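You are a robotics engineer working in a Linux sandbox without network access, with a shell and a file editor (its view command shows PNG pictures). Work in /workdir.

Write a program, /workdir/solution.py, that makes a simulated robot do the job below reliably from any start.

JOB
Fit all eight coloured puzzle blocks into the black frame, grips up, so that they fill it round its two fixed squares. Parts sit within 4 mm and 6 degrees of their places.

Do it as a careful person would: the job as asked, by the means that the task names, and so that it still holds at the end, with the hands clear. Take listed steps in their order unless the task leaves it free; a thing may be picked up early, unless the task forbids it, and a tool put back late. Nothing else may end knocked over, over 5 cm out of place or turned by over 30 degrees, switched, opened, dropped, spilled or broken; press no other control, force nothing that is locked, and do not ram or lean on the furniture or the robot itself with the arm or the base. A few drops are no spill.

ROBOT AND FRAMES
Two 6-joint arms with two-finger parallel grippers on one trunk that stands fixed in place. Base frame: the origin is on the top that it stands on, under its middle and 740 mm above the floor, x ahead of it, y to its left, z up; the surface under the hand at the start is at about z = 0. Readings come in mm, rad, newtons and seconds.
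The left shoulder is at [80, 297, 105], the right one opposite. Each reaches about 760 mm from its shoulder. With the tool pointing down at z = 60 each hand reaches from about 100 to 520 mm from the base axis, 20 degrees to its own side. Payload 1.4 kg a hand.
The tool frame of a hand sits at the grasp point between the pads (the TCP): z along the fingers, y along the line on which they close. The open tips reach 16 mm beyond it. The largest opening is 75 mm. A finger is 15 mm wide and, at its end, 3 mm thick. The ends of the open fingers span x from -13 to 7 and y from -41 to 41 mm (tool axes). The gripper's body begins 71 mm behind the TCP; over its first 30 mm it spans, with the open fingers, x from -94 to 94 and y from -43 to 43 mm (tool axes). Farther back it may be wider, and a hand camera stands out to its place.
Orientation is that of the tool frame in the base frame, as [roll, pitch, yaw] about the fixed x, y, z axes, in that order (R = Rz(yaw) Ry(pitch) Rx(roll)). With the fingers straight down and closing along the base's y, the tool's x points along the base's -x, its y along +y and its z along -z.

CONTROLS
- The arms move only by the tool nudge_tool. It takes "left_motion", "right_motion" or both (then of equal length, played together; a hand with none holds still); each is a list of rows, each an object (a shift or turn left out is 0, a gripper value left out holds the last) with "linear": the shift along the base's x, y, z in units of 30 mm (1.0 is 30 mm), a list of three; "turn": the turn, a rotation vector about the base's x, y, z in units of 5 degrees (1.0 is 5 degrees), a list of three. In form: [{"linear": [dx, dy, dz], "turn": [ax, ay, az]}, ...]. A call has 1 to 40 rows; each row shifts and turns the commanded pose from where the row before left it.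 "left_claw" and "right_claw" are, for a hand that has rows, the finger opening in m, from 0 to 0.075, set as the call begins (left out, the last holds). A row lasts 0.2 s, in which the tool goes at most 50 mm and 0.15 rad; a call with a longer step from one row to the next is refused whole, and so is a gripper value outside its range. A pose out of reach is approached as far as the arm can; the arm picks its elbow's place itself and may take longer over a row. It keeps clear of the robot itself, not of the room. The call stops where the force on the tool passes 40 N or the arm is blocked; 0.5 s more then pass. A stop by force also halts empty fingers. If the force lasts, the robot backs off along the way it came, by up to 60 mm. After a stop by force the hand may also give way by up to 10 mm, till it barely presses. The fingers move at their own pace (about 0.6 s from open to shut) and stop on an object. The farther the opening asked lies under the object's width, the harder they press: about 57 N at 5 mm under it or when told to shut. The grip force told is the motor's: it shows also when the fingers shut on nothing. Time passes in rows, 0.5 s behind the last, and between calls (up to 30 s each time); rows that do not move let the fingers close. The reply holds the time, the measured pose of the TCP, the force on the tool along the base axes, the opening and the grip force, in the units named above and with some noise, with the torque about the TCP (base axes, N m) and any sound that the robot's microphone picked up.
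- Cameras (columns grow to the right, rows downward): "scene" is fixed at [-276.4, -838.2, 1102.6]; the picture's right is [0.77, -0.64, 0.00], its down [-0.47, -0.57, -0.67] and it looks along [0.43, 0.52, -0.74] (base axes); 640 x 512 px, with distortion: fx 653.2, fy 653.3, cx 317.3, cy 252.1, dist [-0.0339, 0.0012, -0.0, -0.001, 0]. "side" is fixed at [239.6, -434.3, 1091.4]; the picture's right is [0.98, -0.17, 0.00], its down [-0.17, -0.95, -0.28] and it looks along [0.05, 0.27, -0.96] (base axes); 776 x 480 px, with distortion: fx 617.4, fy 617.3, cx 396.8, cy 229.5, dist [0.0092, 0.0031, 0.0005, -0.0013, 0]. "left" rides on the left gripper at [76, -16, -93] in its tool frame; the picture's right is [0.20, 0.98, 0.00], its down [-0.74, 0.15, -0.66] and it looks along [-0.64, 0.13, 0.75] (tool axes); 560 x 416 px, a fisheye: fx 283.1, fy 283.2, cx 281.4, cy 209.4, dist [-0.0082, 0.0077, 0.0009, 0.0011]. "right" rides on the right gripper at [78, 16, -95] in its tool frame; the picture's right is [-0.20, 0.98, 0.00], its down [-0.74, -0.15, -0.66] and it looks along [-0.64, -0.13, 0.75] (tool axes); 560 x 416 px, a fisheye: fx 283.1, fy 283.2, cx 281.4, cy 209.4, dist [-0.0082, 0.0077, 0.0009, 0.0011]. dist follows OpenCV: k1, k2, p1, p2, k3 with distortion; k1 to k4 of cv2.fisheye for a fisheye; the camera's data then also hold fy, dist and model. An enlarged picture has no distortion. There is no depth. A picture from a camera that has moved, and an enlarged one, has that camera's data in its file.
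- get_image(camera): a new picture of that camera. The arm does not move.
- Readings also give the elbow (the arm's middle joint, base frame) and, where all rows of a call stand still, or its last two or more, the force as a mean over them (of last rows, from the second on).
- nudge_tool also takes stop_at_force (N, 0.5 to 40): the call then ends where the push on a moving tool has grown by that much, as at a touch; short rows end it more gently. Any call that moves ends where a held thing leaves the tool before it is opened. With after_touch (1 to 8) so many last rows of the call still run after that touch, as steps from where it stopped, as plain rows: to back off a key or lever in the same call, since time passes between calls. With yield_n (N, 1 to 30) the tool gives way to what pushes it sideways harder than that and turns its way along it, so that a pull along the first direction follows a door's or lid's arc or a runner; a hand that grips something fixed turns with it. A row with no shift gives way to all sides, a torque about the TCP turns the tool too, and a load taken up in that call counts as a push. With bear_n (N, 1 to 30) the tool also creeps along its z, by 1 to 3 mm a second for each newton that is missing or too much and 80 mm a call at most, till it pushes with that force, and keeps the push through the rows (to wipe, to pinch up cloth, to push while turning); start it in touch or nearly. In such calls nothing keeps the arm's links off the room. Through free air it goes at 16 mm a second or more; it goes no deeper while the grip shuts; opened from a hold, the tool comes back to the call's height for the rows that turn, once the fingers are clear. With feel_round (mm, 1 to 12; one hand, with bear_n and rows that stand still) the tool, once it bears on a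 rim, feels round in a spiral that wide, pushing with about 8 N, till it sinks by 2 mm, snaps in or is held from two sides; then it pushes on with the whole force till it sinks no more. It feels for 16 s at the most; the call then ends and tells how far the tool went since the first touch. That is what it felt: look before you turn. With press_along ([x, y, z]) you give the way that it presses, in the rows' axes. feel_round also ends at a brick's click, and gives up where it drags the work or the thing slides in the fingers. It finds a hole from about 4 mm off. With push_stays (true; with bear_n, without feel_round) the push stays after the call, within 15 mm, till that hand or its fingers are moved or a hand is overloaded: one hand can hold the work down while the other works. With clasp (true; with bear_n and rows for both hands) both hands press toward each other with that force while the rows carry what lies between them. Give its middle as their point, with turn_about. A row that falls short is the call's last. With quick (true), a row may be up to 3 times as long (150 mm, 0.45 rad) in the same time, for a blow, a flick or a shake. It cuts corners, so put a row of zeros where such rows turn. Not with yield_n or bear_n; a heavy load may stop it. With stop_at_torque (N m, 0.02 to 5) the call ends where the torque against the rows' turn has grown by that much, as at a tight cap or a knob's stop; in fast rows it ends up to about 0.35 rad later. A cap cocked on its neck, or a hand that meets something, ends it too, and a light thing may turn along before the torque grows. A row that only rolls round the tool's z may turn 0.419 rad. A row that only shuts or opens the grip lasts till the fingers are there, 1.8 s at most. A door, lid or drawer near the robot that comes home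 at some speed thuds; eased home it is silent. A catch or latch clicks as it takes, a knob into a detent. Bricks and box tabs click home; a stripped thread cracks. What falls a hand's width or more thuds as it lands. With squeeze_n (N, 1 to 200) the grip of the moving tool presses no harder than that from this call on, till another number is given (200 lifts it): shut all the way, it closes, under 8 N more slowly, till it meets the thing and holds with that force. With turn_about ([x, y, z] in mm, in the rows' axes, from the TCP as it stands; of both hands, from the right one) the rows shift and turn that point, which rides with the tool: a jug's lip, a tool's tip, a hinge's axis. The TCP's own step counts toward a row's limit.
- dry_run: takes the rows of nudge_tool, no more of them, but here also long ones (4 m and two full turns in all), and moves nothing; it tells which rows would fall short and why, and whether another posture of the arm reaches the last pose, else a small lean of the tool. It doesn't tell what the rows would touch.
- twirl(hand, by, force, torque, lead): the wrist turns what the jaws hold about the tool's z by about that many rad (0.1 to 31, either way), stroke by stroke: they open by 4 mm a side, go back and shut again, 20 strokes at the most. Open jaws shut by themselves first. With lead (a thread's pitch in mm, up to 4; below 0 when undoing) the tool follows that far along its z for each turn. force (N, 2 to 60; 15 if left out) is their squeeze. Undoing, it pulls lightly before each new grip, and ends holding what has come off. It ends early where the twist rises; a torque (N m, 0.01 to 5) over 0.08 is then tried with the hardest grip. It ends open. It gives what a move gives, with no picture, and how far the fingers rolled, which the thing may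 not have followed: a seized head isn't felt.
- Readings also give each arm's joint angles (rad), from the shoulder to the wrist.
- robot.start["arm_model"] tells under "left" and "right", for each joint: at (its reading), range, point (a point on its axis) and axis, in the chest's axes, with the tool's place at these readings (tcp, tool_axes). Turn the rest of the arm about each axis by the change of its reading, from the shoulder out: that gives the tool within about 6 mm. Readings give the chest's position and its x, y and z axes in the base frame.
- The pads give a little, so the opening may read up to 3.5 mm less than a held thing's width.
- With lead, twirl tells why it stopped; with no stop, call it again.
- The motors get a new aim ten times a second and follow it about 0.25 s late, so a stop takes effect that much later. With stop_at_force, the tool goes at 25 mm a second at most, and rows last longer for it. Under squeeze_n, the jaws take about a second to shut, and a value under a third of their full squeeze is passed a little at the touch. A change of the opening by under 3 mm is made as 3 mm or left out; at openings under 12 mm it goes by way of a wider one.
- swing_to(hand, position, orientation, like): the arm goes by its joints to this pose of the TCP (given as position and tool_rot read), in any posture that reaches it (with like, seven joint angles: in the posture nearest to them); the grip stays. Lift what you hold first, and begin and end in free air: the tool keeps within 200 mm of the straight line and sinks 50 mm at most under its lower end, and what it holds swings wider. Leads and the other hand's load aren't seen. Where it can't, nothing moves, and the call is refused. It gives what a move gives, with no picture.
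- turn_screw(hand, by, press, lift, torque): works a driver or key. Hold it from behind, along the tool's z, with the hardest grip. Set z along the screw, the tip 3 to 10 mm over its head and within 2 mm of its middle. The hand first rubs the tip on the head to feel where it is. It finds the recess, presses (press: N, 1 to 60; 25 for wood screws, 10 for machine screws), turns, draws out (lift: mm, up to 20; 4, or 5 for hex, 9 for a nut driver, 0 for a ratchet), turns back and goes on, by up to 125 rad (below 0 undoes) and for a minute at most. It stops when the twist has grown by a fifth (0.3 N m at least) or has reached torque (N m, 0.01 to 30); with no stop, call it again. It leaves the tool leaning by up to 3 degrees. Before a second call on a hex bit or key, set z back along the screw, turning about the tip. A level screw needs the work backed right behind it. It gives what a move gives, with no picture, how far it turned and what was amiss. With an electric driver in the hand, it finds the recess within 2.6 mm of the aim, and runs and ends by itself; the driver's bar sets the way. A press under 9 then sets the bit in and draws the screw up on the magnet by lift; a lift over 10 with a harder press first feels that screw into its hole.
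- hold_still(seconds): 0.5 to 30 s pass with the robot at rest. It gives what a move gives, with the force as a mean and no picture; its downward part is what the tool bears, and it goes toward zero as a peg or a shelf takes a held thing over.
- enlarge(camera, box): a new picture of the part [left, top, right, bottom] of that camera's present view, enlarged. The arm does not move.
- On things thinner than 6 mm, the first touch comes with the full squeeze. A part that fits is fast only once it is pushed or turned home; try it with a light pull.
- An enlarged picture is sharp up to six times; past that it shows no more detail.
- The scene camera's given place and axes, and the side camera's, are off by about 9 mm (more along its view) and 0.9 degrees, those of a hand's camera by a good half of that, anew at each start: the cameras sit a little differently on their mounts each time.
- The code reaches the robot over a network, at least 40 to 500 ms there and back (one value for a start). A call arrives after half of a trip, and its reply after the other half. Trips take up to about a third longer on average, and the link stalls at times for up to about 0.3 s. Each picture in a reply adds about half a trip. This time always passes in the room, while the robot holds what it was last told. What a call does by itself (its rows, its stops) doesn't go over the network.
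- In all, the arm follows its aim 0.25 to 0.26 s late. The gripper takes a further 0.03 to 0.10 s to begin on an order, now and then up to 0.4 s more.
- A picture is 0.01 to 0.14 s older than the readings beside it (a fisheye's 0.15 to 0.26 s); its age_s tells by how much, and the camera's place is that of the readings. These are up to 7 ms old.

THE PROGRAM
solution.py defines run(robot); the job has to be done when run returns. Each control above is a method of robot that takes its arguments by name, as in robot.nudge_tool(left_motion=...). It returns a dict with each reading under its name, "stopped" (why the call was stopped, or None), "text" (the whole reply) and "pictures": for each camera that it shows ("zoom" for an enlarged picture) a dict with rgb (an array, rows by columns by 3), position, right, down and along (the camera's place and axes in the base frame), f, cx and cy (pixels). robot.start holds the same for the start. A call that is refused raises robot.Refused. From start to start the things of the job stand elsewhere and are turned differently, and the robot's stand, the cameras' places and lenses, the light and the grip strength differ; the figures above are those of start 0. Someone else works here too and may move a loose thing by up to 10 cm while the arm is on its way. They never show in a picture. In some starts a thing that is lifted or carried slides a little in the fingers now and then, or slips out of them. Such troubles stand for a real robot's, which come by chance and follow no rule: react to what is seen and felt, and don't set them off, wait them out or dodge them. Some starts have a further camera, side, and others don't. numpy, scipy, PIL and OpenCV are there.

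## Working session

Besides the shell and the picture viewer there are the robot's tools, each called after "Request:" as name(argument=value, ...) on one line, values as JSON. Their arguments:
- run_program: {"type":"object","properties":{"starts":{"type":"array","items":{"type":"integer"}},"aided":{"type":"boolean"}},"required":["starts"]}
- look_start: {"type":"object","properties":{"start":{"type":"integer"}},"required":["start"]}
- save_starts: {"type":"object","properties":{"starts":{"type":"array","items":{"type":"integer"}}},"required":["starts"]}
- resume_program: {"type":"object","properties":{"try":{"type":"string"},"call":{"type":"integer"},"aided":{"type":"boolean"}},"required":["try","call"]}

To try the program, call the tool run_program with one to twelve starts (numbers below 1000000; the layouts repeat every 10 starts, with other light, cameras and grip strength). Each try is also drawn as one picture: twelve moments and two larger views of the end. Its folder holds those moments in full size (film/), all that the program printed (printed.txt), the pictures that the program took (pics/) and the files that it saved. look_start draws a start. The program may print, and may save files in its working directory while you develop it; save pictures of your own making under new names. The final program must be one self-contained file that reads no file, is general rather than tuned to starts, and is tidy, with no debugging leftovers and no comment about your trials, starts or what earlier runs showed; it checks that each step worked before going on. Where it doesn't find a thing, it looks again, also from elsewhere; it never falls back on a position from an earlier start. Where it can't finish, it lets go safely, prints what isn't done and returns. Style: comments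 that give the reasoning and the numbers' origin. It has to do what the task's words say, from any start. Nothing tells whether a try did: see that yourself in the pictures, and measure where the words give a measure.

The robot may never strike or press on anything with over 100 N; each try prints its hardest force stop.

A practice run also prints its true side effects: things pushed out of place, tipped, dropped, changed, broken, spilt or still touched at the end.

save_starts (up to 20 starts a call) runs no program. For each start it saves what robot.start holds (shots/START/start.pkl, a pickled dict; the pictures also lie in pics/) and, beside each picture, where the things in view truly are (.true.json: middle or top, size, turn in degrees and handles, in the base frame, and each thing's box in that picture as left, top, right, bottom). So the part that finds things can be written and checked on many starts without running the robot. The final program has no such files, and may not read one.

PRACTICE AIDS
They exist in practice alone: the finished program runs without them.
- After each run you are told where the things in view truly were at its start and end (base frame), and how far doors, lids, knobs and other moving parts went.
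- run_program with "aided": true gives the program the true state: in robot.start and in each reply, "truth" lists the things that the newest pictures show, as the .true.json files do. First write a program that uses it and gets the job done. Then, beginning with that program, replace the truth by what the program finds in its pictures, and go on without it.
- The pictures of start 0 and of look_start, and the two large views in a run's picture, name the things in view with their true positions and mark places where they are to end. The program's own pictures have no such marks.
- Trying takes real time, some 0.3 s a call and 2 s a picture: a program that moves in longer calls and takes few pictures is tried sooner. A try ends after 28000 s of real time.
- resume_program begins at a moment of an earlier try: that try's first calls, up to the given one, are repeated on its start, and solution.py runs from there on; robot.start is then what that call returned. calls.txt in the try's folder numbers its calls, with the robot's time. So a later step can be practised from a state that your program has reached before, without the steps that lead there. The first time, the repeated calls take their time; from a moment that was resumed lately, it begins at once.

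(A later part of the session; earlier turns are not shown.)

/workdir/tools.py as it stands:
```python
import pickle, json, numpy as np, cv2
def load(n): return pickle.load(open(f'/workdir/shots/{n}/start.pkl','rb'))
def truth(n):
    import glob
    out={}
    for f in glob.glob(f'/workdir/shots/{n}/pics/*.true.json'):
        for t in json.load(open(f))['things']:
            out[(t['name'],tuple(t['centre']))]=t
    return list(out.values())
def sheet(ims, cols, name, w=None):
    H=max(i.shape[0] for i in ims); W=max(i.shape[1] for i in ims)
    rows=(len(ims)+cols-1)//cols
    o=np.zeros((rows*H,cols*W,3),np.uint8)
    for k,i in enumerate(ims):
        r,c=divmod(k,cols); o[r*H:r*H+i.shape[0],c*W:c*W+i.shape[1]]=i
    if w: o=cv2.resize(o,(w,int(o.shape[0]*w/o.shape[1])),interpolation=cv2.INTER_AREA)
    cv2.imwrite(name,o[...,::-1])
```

View /workdir/view/a.png

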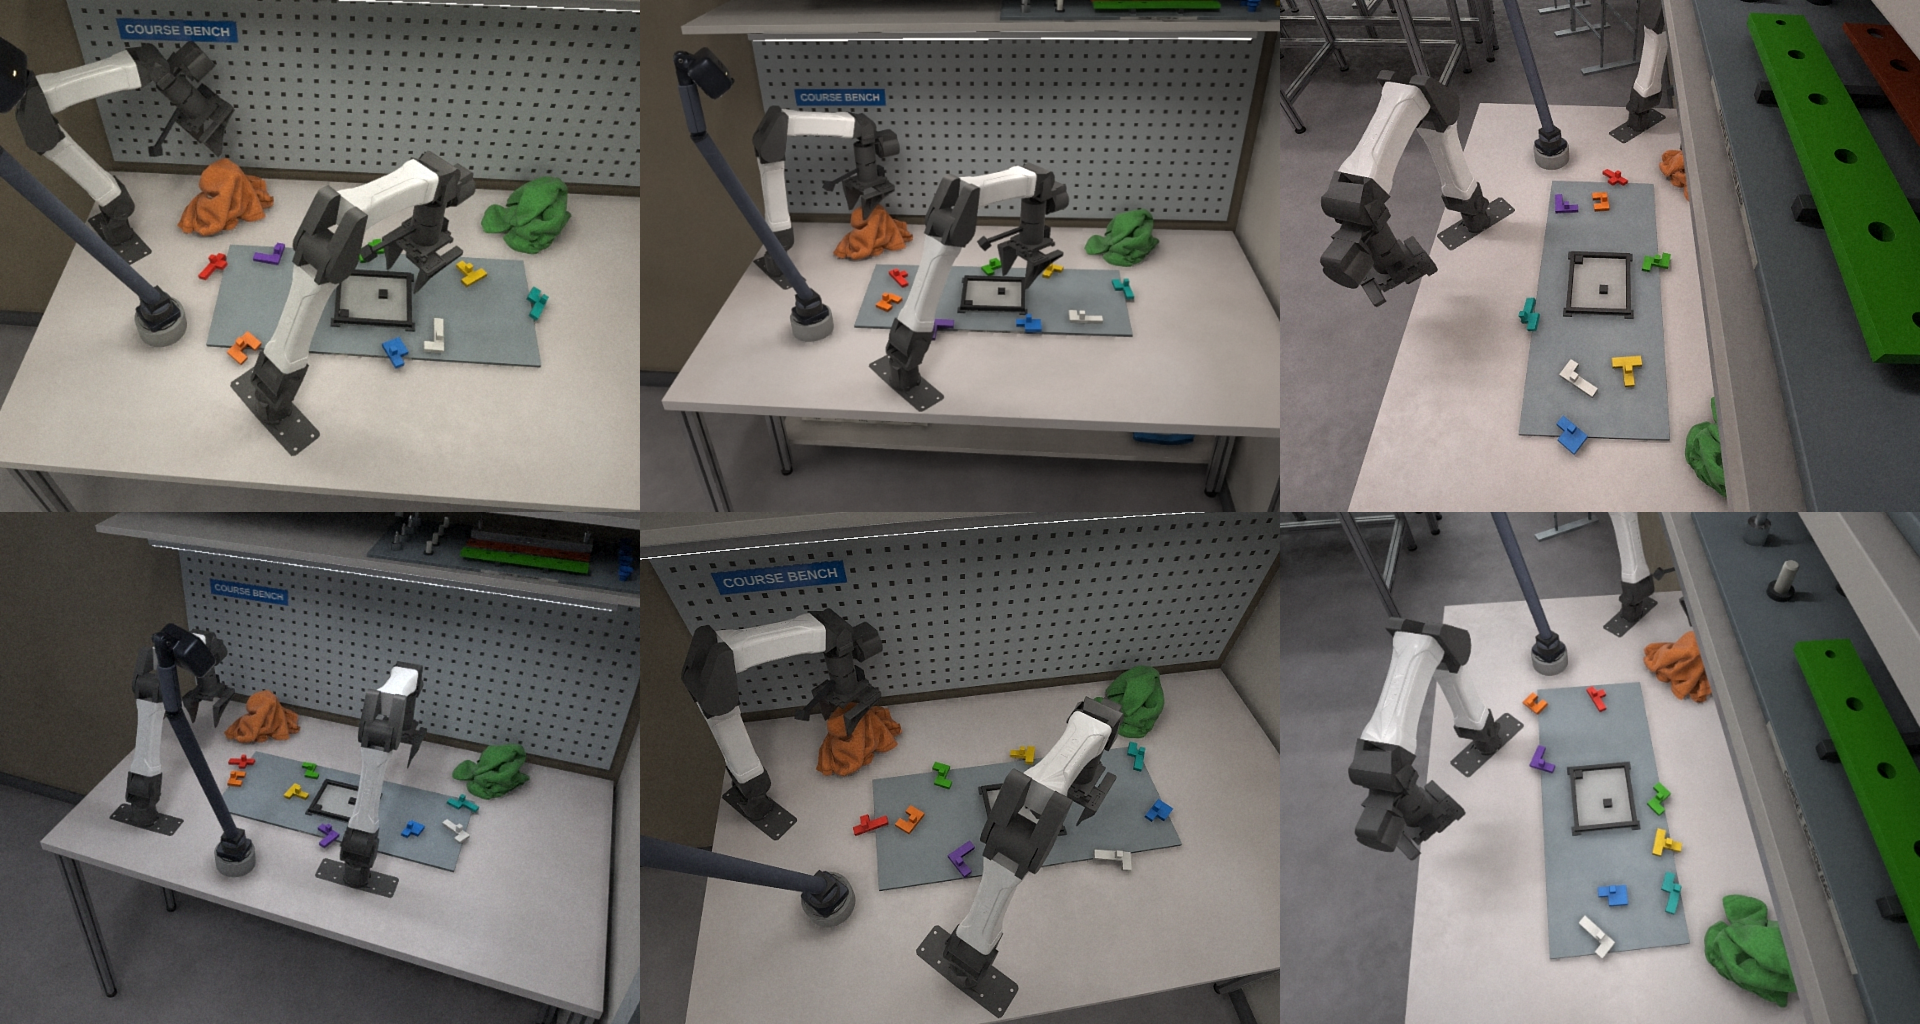

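View /workdir/view/b.png

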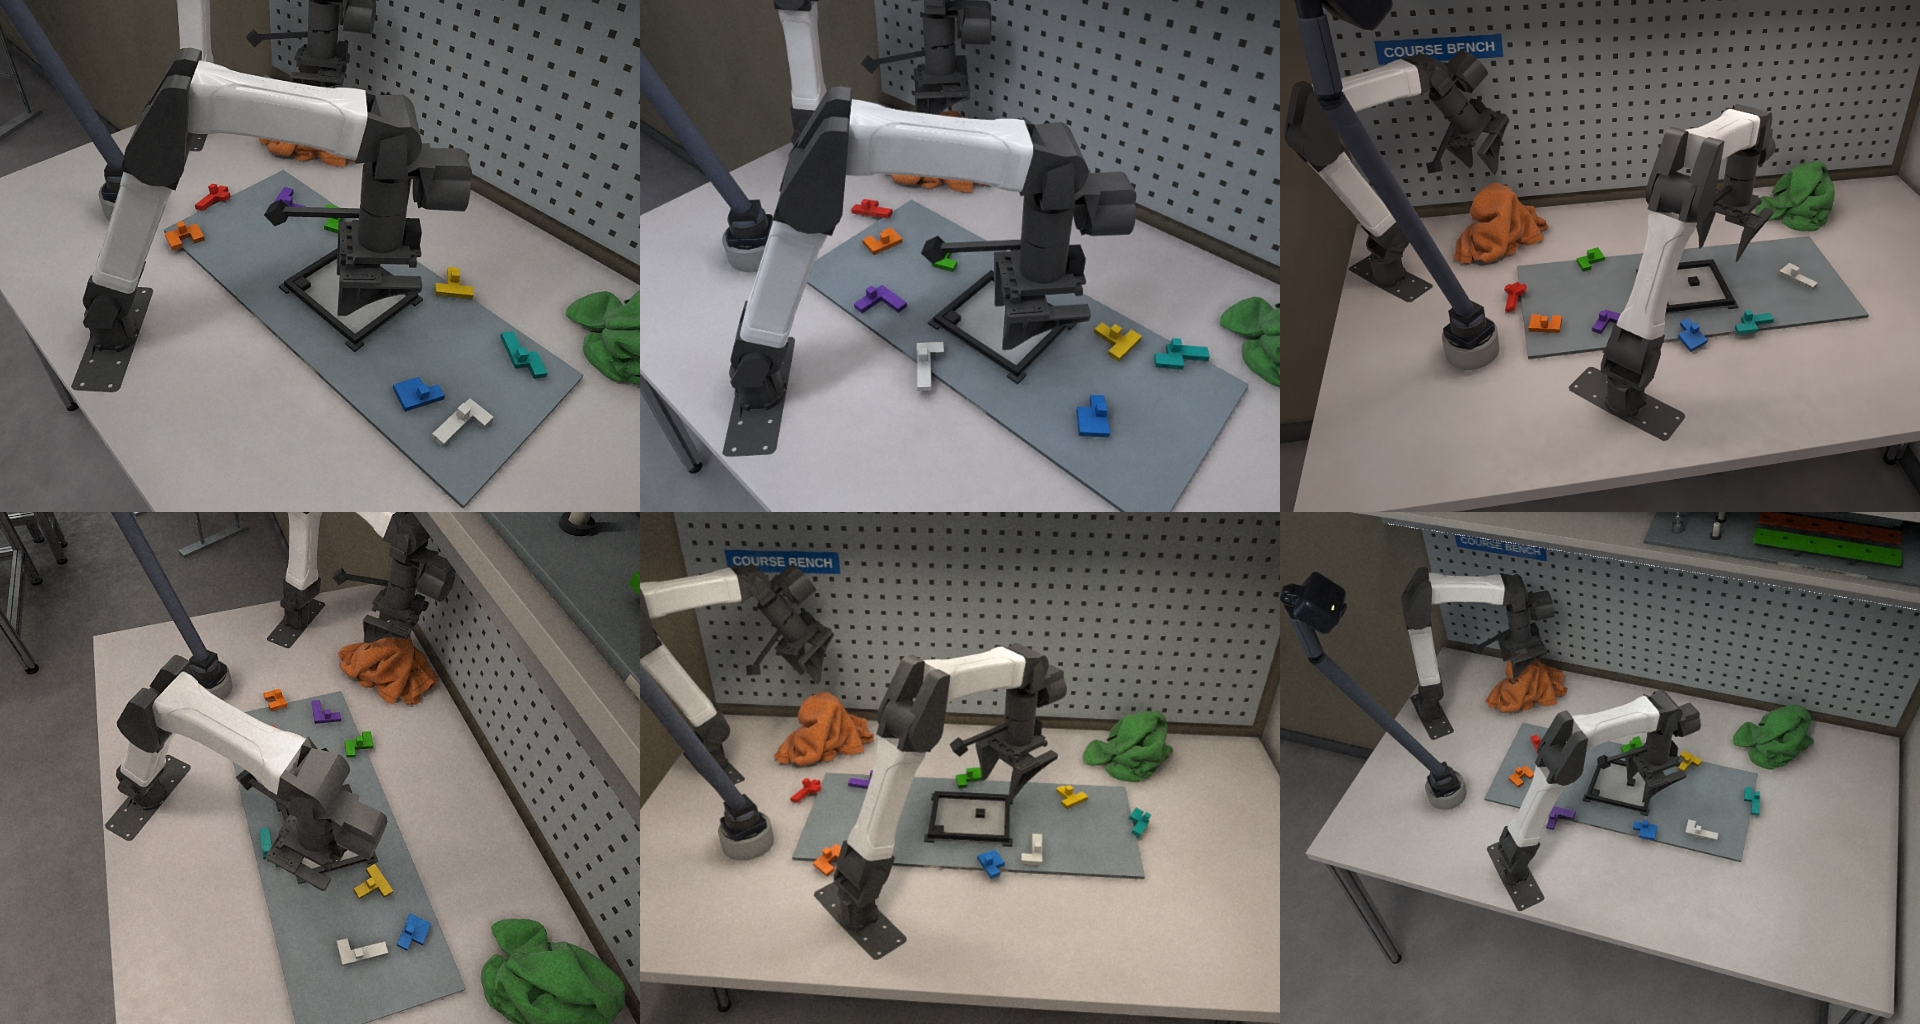

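```bash
cd /workdir; python3 -c "
from tools import *
sheet([load(n)['pictures']['side']['rgb'] for n in [2,3,5,7,8,9]],2,'view/a.png')
sheet([load(n)['pictures']['right']['rgb'] for n in [0,1,3,4,6,7,8,9,10]],3,'view/b.png')
for n in range(20):
    s=load(n); p=s['pictures']; print(n,p['side']['position'],p['side']['f'],p['side']['rgb'].shape,p['right']['dist'],p['right']['cx'],p['right']['cy'])
"
```

```text
0 [ 239.6 -434.3 1091.4] 617.4 (480, 776, 3) [-0.0082  0.0077  0.0009  0.0011] 281.4 209.4
1 [  10.4   87.  1356.8] 662.1 (480, 776, 3) [-0.0082  0.0077  0.0009  0.0011] 281.4 209.4
2 [ -44.4 -111.9 1071.8] 525.6 (480, 776, 3) [-0.0082  0.0077  0.0009  0.0011] 281.4 209.4
3 [ 187.8 -268.9 1450.7] 604.1 (480, 776, 3) [-0.0082  0.0077  0.0009  0.0011] 281.4 209.4
4 [ 487.5 -318.4 1093. ] 392.6 (480, 776, 3) [-0.0082  0.0077  0.0009  0.0011] 281.4 209.4
5 [  67.8 -163.3 1071.4] 594.6 (480, 776, 3) [-0.0082  0.0077  0.0009  0.0011] 281.4 209.4
6 [ 333.2 -217.  1447.1] 617.0 (480, 776, 3) [-0.0082  0.0077  0.0009  0.0011] 281.4 209.4
7 [ 380.5 -255.4 1079.4] 431.6 (480, 776, 3) [-0.0082  0.0077  0.0009  0.0011] 281.4 209.4
8 [ 448.7 -354.5 1055.5] 414.7 (480, 776, 3) [-0.0082  0.0077  0.0009  0.0011] 281.4 209.4
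9 [ 216.5  -17.3 1027.4] 429.6 (480, 776, 3) [-0.0082  0.0077  0.0009  0.0011] 281.4 209.4
10 [ 366.2 -335.7 1122.8] 437.4 (480, 776, 3) [-0.0082  0.0077  0.0009  0.0011] 281.4 209.4
11 [ 545.1 -350.5 1041.8] 417.4 (480, 776, 3) [-0.0082  0.0077  0.0009  0.0011] 281.4 209.4
12 [  67.4 -203.7 1107.4] 655.9 (480, 776, 3) [-0.0082  0.0077  0.0009  0.0011] 281.4 209.4
13 [ 273.7 -388.8 1427.9] 584.5 (480, 776, 3) [-0.0082  0.0077  0.0009  0.0011] 281.4 209.4
14 [ -35.2 -434.1 1374.1] 662.1 (480, 776, 3) [-0.0082  0.0077  0.0009  0.0011] 281.4 209.4
15 [ 107.8 -253.2 1079.6] 662.1 (480, 776, 3) [-0.0082  0.0077  0.0009  0.0011] 281.4 209.4
16 [ 316.8 -230.6 1091.9] 399.4 (480, 776, 3) [-0.0082  0.0077  0.0009  0.0011] 281.4 209.4
17 [ 526.3 -300.7 1046.4] 405.2 (480, 776, 3) [-0.0082  0.0077  0.0009  0.0011] 281.4 209.4
18 [ 397.3 -330.3 1429.1] 566.1 (480, 776, 3) [-0.0082  0.0077  0.0009  0.0011] 281.4 209.4
19 [ 292.5  -87.4 1040. ] 381.3 (480, 776, 3) [-0.0082  0.0077  0.0009  0.0011] 281.4 209.4
```

View /workdir/view/a.png

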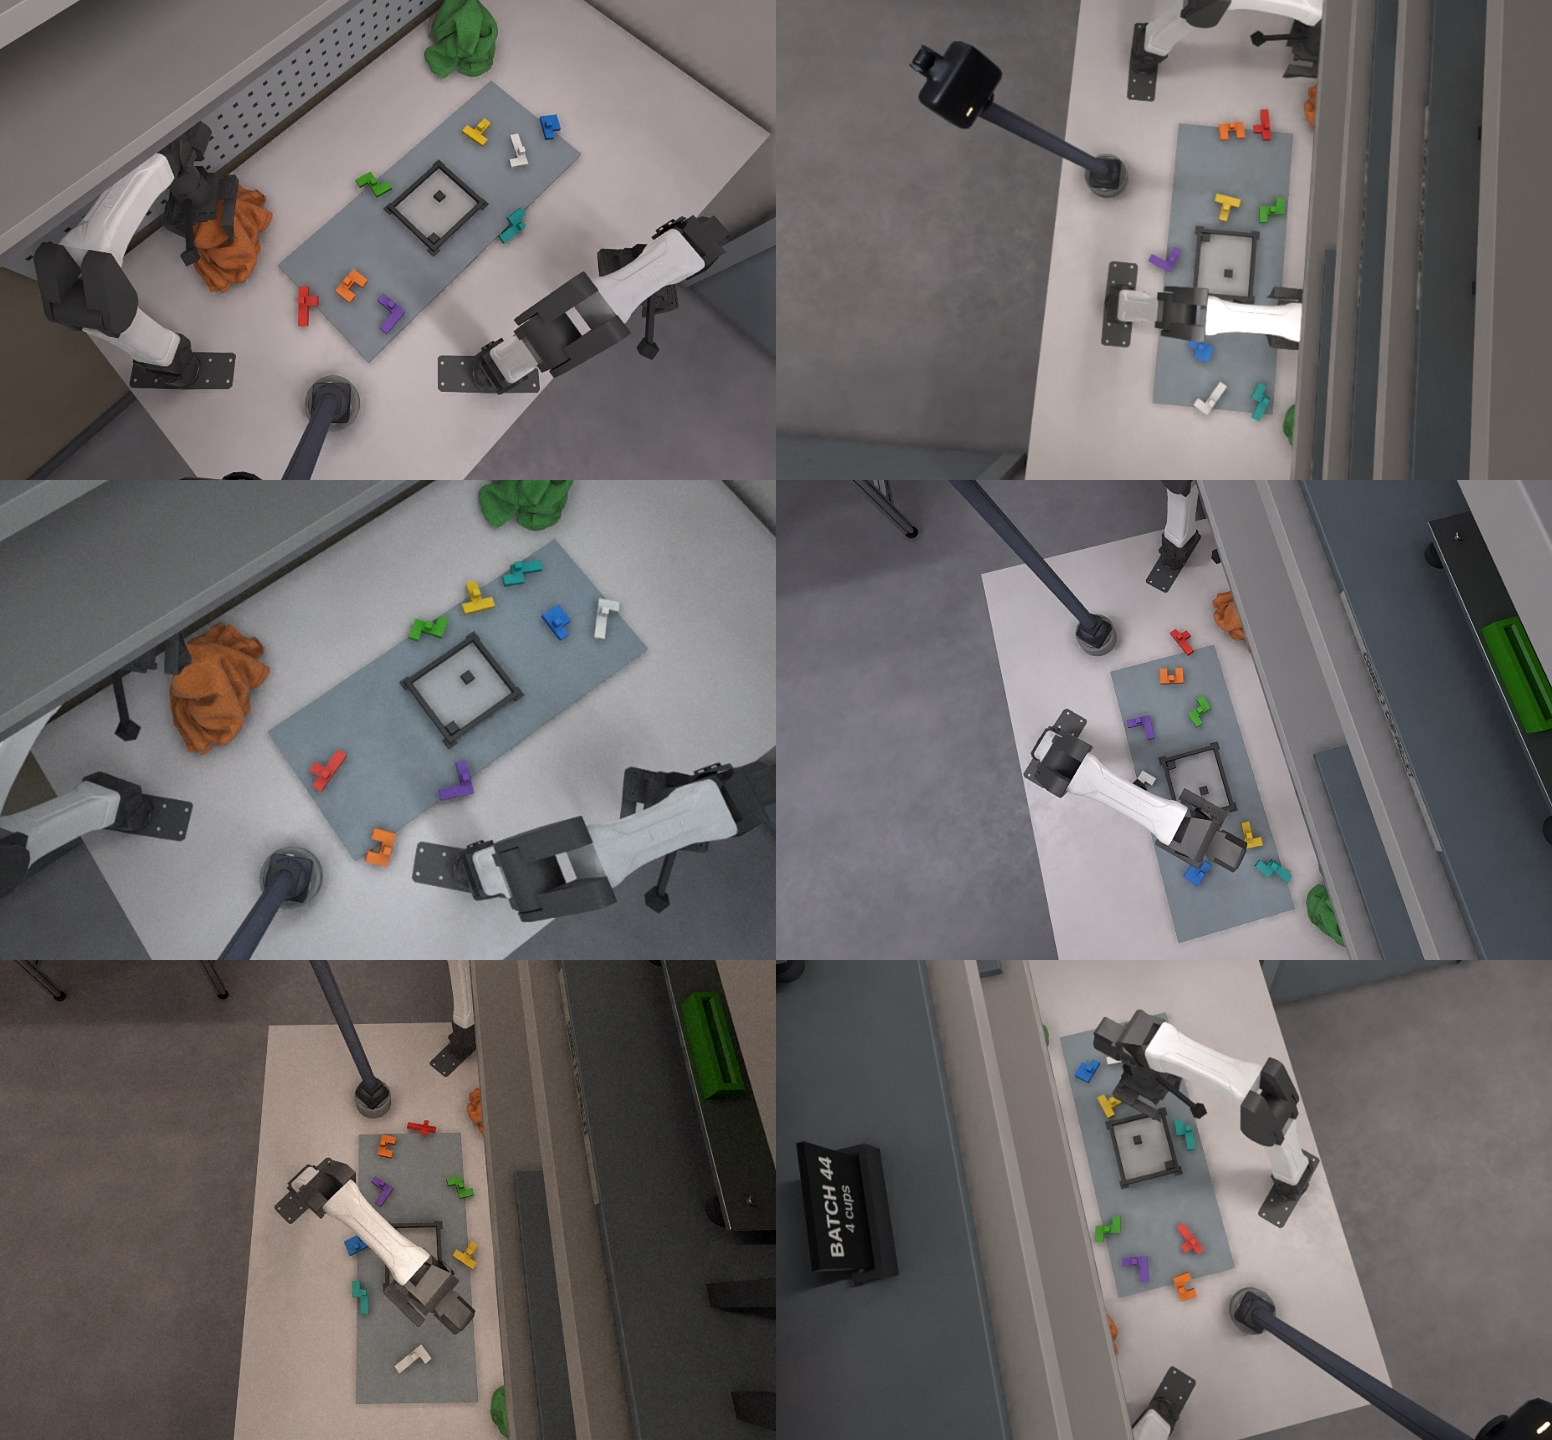

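View /workdir/view/b.png

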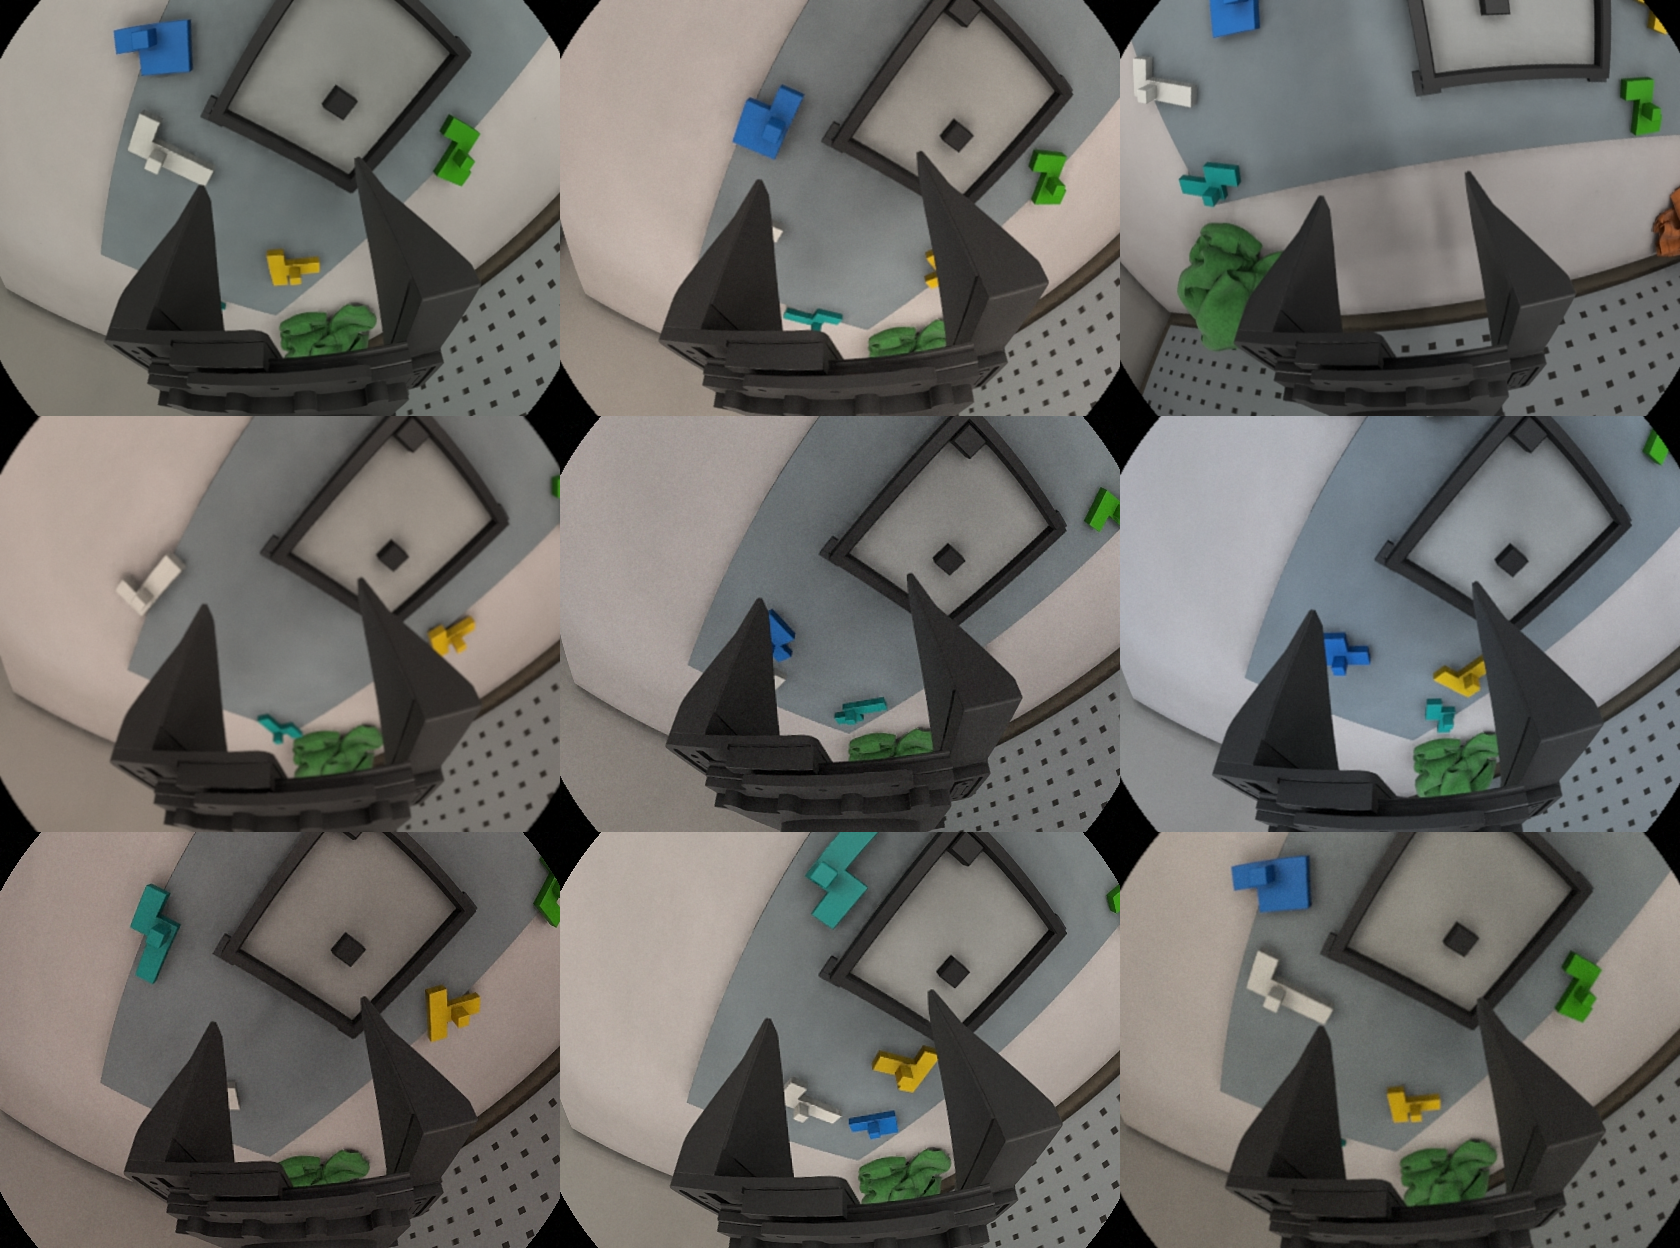

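Request:
look_start(start=2)

```text
t: 0.0
left_position: [299.7, 241.8, 114.3]
left_tool_rot: [-3.128, -0.007, 3.134]
left_force: [0.6, 0.8, -0.3]
left_moment: [0.01, -0.02, 0.01]
left_grip_width: 74.9
left_gripper_force: 0.0
left_joint angles: [0.194, 0.07, 0.0, 1.796, 1.279, 1.555, 0.188]
left_elbow: [98.2, 292.8, 368.1]
right_position: [165.5, -535.8, 121.3]
right_tool_rot: [3.137, -0.017, 3.126]
right_force: [-0.5, 0.3, 0.9]
right_moment: [-0.04, 0.01, 0.02]
right_grip_width: 74.9
right_gripper_force: 0.0
right_joint angles: [-1.0, 0.04, 0.0, 1.801, 1.312, 1.581, -0.984]
right_elbow: [77.1, -326.2, 368.9]
chest position: [0.2, 0.0, 105.0]
chest axes: [[1.0, 0.0, 0.0], [0.0, 1.0, 0.0], [0.0, 0.0, 1.0]]
pictures: runs/002_start2/pics/000_scene.png, runs/002_start2/pics/000_right.png, runs/002_start2/pics/000_left.png, runs/002_start2/pics/000_side.png
```

```bash
cd /workdir; python3 -c "
from tools import *
for n in [2,3]:
  for c in ['scene','right','side']:
    print(n,c)
    for t in json.load(open(f'shots/{n}/pics/000_{c}.true.json'))['things']:
        if 'shirt' not in t['name']: print('  ',t)
"; python3 -c "
from tools import *
s=load(0)
im=s['pictures']['right']['rgb']
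cv2.imwrite('view/a.png',cv2.resize(im[0:300,90:500],None,fx=4,fy=4,interpolation=cv2.INTER_CUBIC)[...,::-1])
"
```

```text
2 scene
   {'name': 'puzzle block', 'centre': [187.0, 63.0, 20.0], 'size': [39.0, 79.0, 28.0], 'yaw': -89.0, 'tilt': 9, 'foot_top_z': [0.0, 41.0], 'box': [322, 169, 348, 186]}
   {'name': 'puzzle block', 'centre': [463.0, -63.0, 22.0], 'size': [59.0, 59.0, 28.0], 'yaw': -57.0, 'tilt': 0, 'foot_top_z': [8.0, 36.0], 'box': [362, 252, 390, 272]}
   {'name': 'puzzle block', 'centre': [617.0, -471.0, 22.0], 'size': [59.0, 39.0, 28.0], 'yaw': -171.0, 'tilt': 0, 'foot_top_z': [8.0, 36.0], 'box': [276, 416, 308, 455]}
   {'name': 'puzzle block', 'centre': [231.0, -24.0, 22.0], 'size': [39.0, 59.0, 28.0], 'yaw': 53.0, 'tilt': 0, 'foot_top_z': [8.0, 36.0], 'box': [312, 191, 329, 212]}
   {'name': 'puzzle block', 'centre': [606.0, -305.0, 22.0], 'size': [59.0, 59.0, 28.0], 'yaw': -129.0, 'tilt': 0, 'foot_top_z': [8.0, 36.0], 'box': [332, 355, 362, 387]}
   {'name': 'puzzle block', 'centre': [553.0, -382.0, 22.0], 'size': [79.0, 39.0, 28.0], 'yaw': -167.0, 'tilt': 0, 'foot_top_z': [8.0, 36.0], 'box': [279, 359, 318, 398]}
   {'name': 'puzzle block', 'centre': [175.0, -94.0, 22.0], 'size': [59.0, 59.0, 28.0], 'yaw': -39.0, 'tilt': 0, 'foot_top_z': [8.0, 36.0], 'box': [275, 194, 299, 213]}
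   {'name': 'puzzle block', 'centre': [369.0, -367.0, 20.0], 'size': [79.0, 39.0, 28.0], 'yaw': -50.0, 'tilt': 21, 'foot_top_z': [0.0, 40.0], 'box': [238, 298, 260, 331]}
   {'name': 'puzzle frame', 'centre': [414.0, -202.0, 16.0], 'size': [161.0, 141.0, 16.0], 'yaw': -45.0, 'tilt': 0, 'foot_top_z': [8.0, 24.0], 'box': [285, 251, 351, 316]}
   {'name': 'puzzle board', 'centre': [414.0, -202.0, 7.0], 'size': [670.0, 280.0, 13.0], 'yaw': -45.0, 'tilt': 0, 'foot_top_z': [0.0, 13.0], 'box': [238, 181, 390, 440]}
2 right
   {'name': 'puzzle block', 'centre': [187.0, 63.0, 20.0], 'size': [39.0, 79.0, 28.0], 'yaw': -89.0, 'tilt': 9, 'foot_top_z': [0.0, 41.0]}
   {'name': 'puzzle block', 'centre': [463.0, -63.0, 22.0], 'size': [59.0, 59.0, 28.0], 'yaw': -57.0, 'tilt': 0, 'foot_top_z': [8.0, 36.0], 'box': [560, 234, 586, 262]}
   {'name': 'puzzle block', 'centre': [617.0, -471.0, 22.0], 'size': [59.0, 39.0, 28.0], 'yaw': -171.0, 'tilt': 0, 'foot_top_z': [8.0, 36.0], 'box': [360, 334, 386, 357]}
   {'name': 'puzzle block', 'centre': [231.0, -24.0, 22.0], 'size': [39.0, 59.0, 28.0], 'yaw': 53.0, 'tilt': 0, 'foot_top_z': [8.0, 36.0]}
   {'name': 'puzzle block', 'centre': [606.0, -305.0, 22.0], 'size': [59.0, 59.0, 28.0], 'yaw': -129.0, 'tilt': 0, 'foot_top_z': [8.0, 36.0]}
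   {'name': 'puzzle block', 'centre': [553.0, -382.0, 22.0], 'size': [79.0, 39.0, 28.0], 'yaw': -167.0, 'tilt': 0, 'foot_top_z': [8.0, 36.0]}
   {'name': 'puzzle block', 'centre': [175.0, -94.0, 22.0], 'size': [59.0, 59.0, 28.0], 'yaw': -39.0, 'tilt': 0, 'foot_top_z': [8.0, 36.0]}
   {'name': 'puzzle block', 'centre': [369.0, -367.0, 20.0], 'size': [79.0, 39.0, 28.0], 'yaw': -50.0, 'tilt': 21, 'foot_top_z': [0.0, 40.0], 'box': [442, 221, 479, 254]}
   {'name': 'puzzle frame', 'centre': [414.0, -202.0, 16.0], 'size': [161.0, 141.0, 16.0], 'yaw': -45.0, 'tilt': 0, 'foot_top_z': [8.0, 24.0], 'box': [476, 186, 580, 298]}
   {'name': 'puzzle board', 'centre': [414.0, -202.0, 7.0], 'size': [670.0, 280.0, 13.0], 'yaw': -45.0, 'tilt': 0, 'foot_top_z': [0.0, 13.0], 'box': [331, 26, 598, 349]}
2 side
   {'name': 'puzzle block', 'centre': [187.0, 63.0, 20.0], 'size': [39.0, 79.0, 28.0], 'yaw': -89.0, 'tilt': 9, 'foot_top_z': [0.0, 41.0], 'box': [297, 286, 319, 326]}
   {'name': 'puzzle block', 'centre': [463.0, -63.0, 22.0], 'size': [59.0, 59.0, 28.0], 'yaw': -57.0, 'tilt': 0, 'foot_top_z': [8.0, 36.0], 'box': [355, 171, 392, 198]}
   {'name': 'puzzle block', 'centre': [617.0, -471.0, 22.0], 'size': [59.0, 39.0, 28.0], 'yaw': -171.0, 'tilt': 0, 'foot_top_z': [8.0, 36.0], 'box': [540, 114, 561, 140]}
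   {'name': 'puzzle block', 'centre': [231.0, -24.0, 22.0], 'size': [39.0, 59.0, 28.0], 'yaw': 53.0, 'tilt': 0, 'foot_top_z': [8.0, 36.0], 'box': [335, 269, 368, 303]}
   {'name': 'puzzle block', 'centre': [606.0, -305.0, 22.0], 'size': [59.0, 59.0, 28.0], 'yaw': -129.0, 'tilt': 0, 'foot_top_z': [8.0, 36.0], 'box': [462, 118, 491, 147]}
   {'name': 'puzzle block', 'centre': [553.0, -382.0, 22.0], 'size': [79.0, 39.0, 28.0], 'yaw': -167.0, 'tilt': 0, 'foot_top_z': [8.0, 36.0], 'box': [509, 133, 528, 169]}
   {'name': 'puzzle block', 'centre': [175.0, -94.0, 22.0], 'size': [59.0, 59.0, 28.0], 'yaw': -39.0, 'tilt': 0, 'foot_top_z': [8.0, 36.0], 'box': [377, 293, 405, 334]}
   {'name': 'puzzle block', 'centre': [369.0, -367.0, 20.0], 'size': [79.0, 39.0, 28.0], 'yaw': -50.0, 'tilt': 21, 'foot_top_z': [0.0, 40.0], 'box': [498, 207, 526, 244]}
   {'name': 'puzzle frame', 'centre': [414.0, -202.0, 16.0], 'size': [161.0, 141.0, 16.0], 'yaw': -45.0, 'tilt': 0, 'foot_top_z': [8.0, 24.0], 'box': [388, 160, 485, 252]}
   {'name': 'puzzle board', 'centre': [414.0, -202.0, 7.0], 'size': [670.0, 280.0, 13.0], 'yaw': -45.0, 'tilt': 0, 'foot_top_z': [0.0, 13.0], 'box': [278, 81, 582, 363]}
3 scene
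   {'name': 'puzzle block', 'centre': [361.0, 164.0, 20.0], 'size': [39.0, 79.0, 28.0], 'yaw': -172.0, 'tilt': 9, 'foot_top_z': [0.0, 40.0], 'box': [228, 242, 255, 257]}
   {'name': 'puzzle block', 'centre': [401.0, -45.0, 22.0], 'size': [59.0, 59.0, 28.0], 'yaw': 95.0, 'tilt': 0, 'foot_top_z': [8.0, 36.0], 'box': [302, 250, 319, 268]}
   {'name': 'puzzle block', 'centre': [258.0, -390.0, 22.0], 'size': [59.0, 39.0, 28.0], 'yaw': 167.0, 'tilt': 0, 'foot_top_z': [8.0, 36.0], 'box': [401, 308, 424, 326]}
   {'name': 'puzzle block', 'centre': [290.0, 140.0, 22.0], 'size': [39.0, 59.0, 28.0], 'yaw': 101.0, 'tilt': 0, 'foot_top_z': [8.0, 36.0], 'box': [227, 259, 246, 275]}
   {'name': 'puzzle block', 'centre': [291.0, -51.0, 22.0], 'size': [59.0, 59.0, 28.0], 'yaw': 171.0, 'tilt': 0, 'foot_top_z': [8.0, 36.0], 'box': [283, 271, 309, 288]}
   {'name': 'puzzle block', 'centre': [291.0, -489.0, 22.0], 'size': [79.0, 39.0, 28.0], 'yaw': -120.0, 'tilt': 0, 'foot_top_z': [8.0, 36.0], 'box': [442, 307, 470, 332]}
   {'name': 'puzzle block', 'centre': [156.0, -177.0, 22.0], 'size': [59.0, 59.0, 28.0], 'yaw': -22.0, 'tilt': 0, 'foot_top_z': [8.0, 36.0], 'box': [317, 312, 340, 336]}
   {'name': 'puzzle block', 'centre': [405.0, -493.0, 22.0], 'size': [79.0, 39.0, 28.0], 'yaw': 69.0, 'tilt': 0, 'foot_top_z': [8.0, 36.0], 'box': [447, 282, 479, 301]}
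   {'name': 'puzzle frame', 'centre': [300.0, -185.0, 16.0], 'size': [161.0, 141.0, 16.0], 'yaw': -90.0, 'tilt': 0, 'foot_top_z': [8.0, 24.0], 'box': [308, 266, 359, 312]}
   {'name': 'puzzle board', 'centre': [300.0, -185.0, 7.0], 'size': [670.0, 280.0, 13.0], 'yaw': -90.0, 'tilt': 0, 'foot_top_z': [0.0, 13.0], 'box': [222, 239, 475, 361]}
3 right
   {'name': 'puzzle block', 'centre': [361.0, 164.0, 20.0], 'size': [39.0, 79.0, 28.0], 'yaw': -172.0, 'tilt': 9, 'foot_top_z': [0.0, 40.0]}
   {'name': 'puzzle block', 'centre': [401.0, -45.0, 22.0], 'size': [59.0, 59.0, 28.0], 'yaw': 95.0, 'tilt': 0, 'foot_top_z': [8.0, 36.0], 'box': [493, 65, 546, 143]}
   {'name': 'puzzle block', 'centre': [258.0, -390.0, 22.0], 'size': [59.0, 39.0, 28.0], 'yaw': 167.0, 'tilt': 0, 'foot_top_z': [8.0, 36.0], 'box': [70, -54, 165, 47]}
   {'name': 'puzzle block', 'centre': [290.0, 140.0, 22.0], 'size': [39.0, 59.0, 28.0], 'yaw': 101.0, 'tilt': 0, 'foot_top_z': [8.0, 36.0]}
   {'name': 'puzzle block', 'centre': [291.0, -51.0, 22.0], 'size': [59.0, 59.0, 28.0], 'yaw': 171.0, 'tilt': 0, 'foot_top_z': [8.0, 36.0], 'box': [469, -66, 581, 56]}
   {'name': 'puzzle block', 'centre': [291.0, -489.0, 22.0], 'size': [79.0, 39.0, 28.0], 'yaw': -120.0, 'tilt': 0, 'foot_top_z': [8.0, 36.0], 'box': [-3, 26, 95, 127]}
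   {'name': 'puzzle block', 'centre': [156.0, -177.0, 22.0], 'size': [59.0, 59.0, 28.0], 'yaw': -22.0, 'tilt': 0, 'foot_top_z': [8.0, 36.0]}
   {'name': 'puzzle block', 'centre': [405.0, -493.0, 22.0], 'size': [79.0, 39.0, 28.0], 'yaw': 69.0, 'tilt': 0, 'foot_top_z': [8.0, 36.0], 'box': [58, 158, 123, 207]}
   {'name': 'puzzle frame', 'centre': [300.0, -185.0, 16.0], 'size': [161.0, 141.0, 16.0], 'yaw': -90.0, 'tilt': 0, 'foot_top_z': [8.0, 24.0], 'box': [258, -114, 559, 130]}
   {'name': 'puzzle board', 'centre': [300.0, -185.0, 7.0], 'size': [670.0, 280.0, 13.0], 'yaw': -90.0, 'tilt': 0, 'foot_top_z': [0.0, 13.0], 'box': [-42, -45, 605, 207]}
3 side
   {'name': 'puzzle block', 'centre': [361.0, 164.0, 20.0], 'size': [39.0, 79.0, 28.0], 'yaw': -172.0, 'tilt': 9, 'foot_top_z': [0.0, 40.0], 'box': [477, 109, 495, 141]}
   {'name': 'puzzle block', 'centre': [401.0, -45.0, 22.0], 'size': [59.0, 59.0, 28.0], 'yaw': 95.0, 'tilt': 0, 'foot_top_z': [8.0, 36.0], 'box': [483, 198, 509, 223]}
   {'name': 'puzzle block', 'centre': [258.0, -390.0, 22.0], 'size': [59.0, 39.0, 28.0], 'yaw': 167.0, 'tilt': 0, 'foot_top_z': [8.0, 36.0], 'box': [411, 341, 438, 362]}
   {'name': 'puzzle block', 'centre': [290.0, 140.0, 22.0], 'size': [39.0, 59.0, 28.0], 'yaw': 101.0, 'tilt': 0, 'foot_top_z': [8.0, 36.0], 'box': [443, 122, 469, 141]}
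   {'name': 'puzzle block', 'centre': [291.0, -51.0, 22.0], 'size': [59.0, 59.0, 28.0], 'yaw': 171.0, 'tilt': 0, 'foot_top_z': [8.0, 36.0], 'box': [439, 194, 464, 222]}
   {'name': 'puzzle block', 'centre': [291.0, -489.0, 22.0], 'size': [79.0, 39.0, 28.0], 'yaw': -120.0, 'tilt': 0, 'foot_top_z': [8.0, 36.0], 'box': [417, 381, 451, 415]}
   {'name': 'puzzle block', 'centre': [156.0, -177.0, 22.0], 'size': [59.0, 59.0, 28.0], 'yaw': -22.0, 'tilt': 0, 'foot_top_z': [8.0, 36.0], 'box': [372, 246, 405, 272]}
   {'name': 'puzzle block', 'centre': [405.0, -493.0, 22.0], 'size': [79.0, 39.0, 28.0], 'yaw': 69.0, 'tilt': 0, 'foot_top_z': [8.0, 36.0], 'box': [475, 382, 495, 422]}
   {'name': 'puzzle frame', 'centre': [300.0, -185.0, 16.0], 'size': [161.0, 141.0, 16.0], 'yaw': -90.0, 'tilt': 0, 'foot_top_z': [8.0, 24.0], 'box': [417, 228, 481, 301]}
   {'name': 'puzzle board', 'centre': [300.0, -185.0, 7.0], 'size': [670.0, 280.0, 13.0], 'yaw': -90.0, 'tilt': 0, 'foot_top_z': [0.0, 13.0], 'box': [377, 123, 517, 414]}
```

View /workdir/view/a.png

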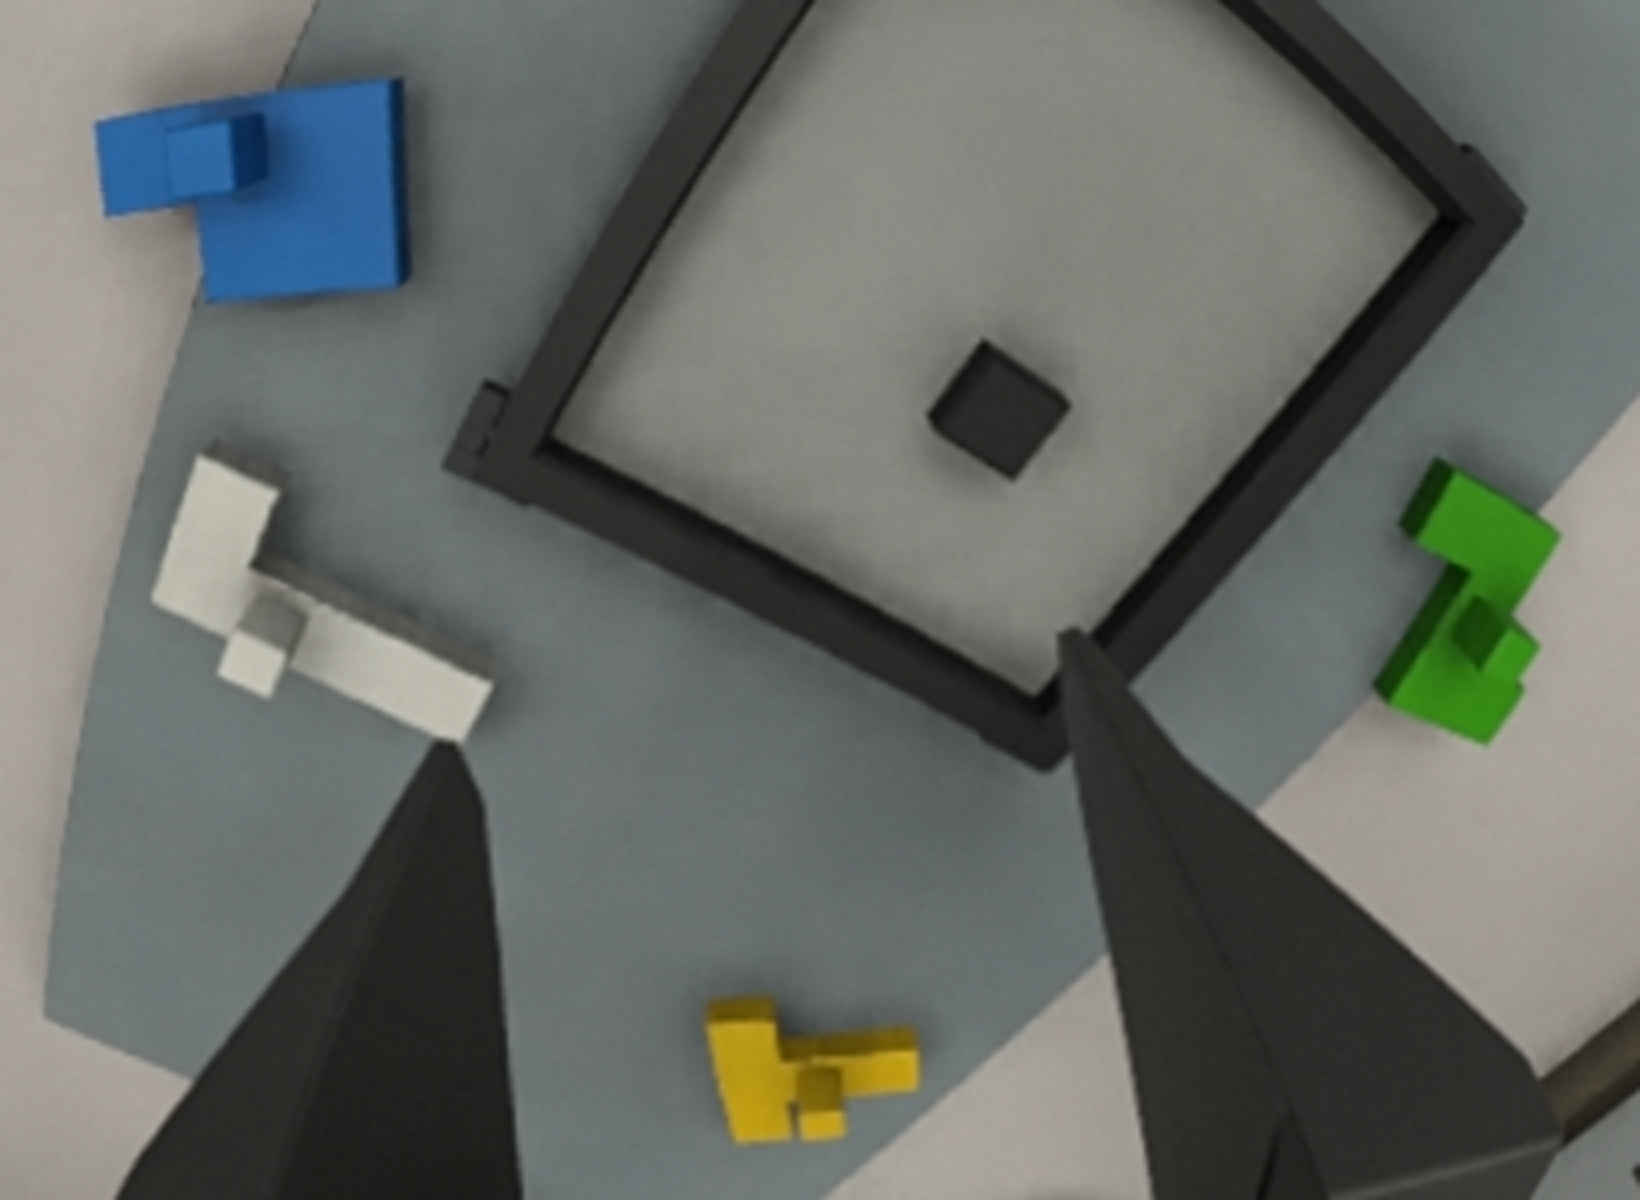

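View /workdir/runs/002_start2/pics/000_side.png

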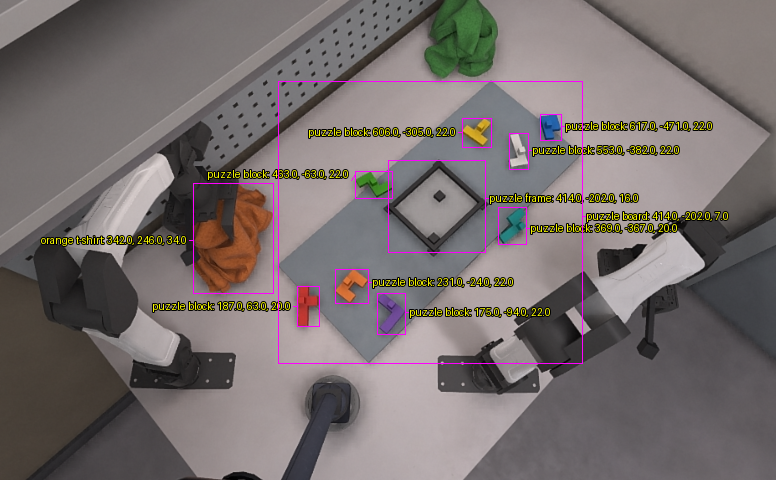

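```bash
cd /workdir; ls -R runs | head -30
```

```text
runs:
002_start2

runs/002_start2:
pics

runs/002_start2/pics:
000_left.json
000_left.png
000_right.json
000_right.png
000_scene.json
000_scene.png
000_side.json
000_side.png
```

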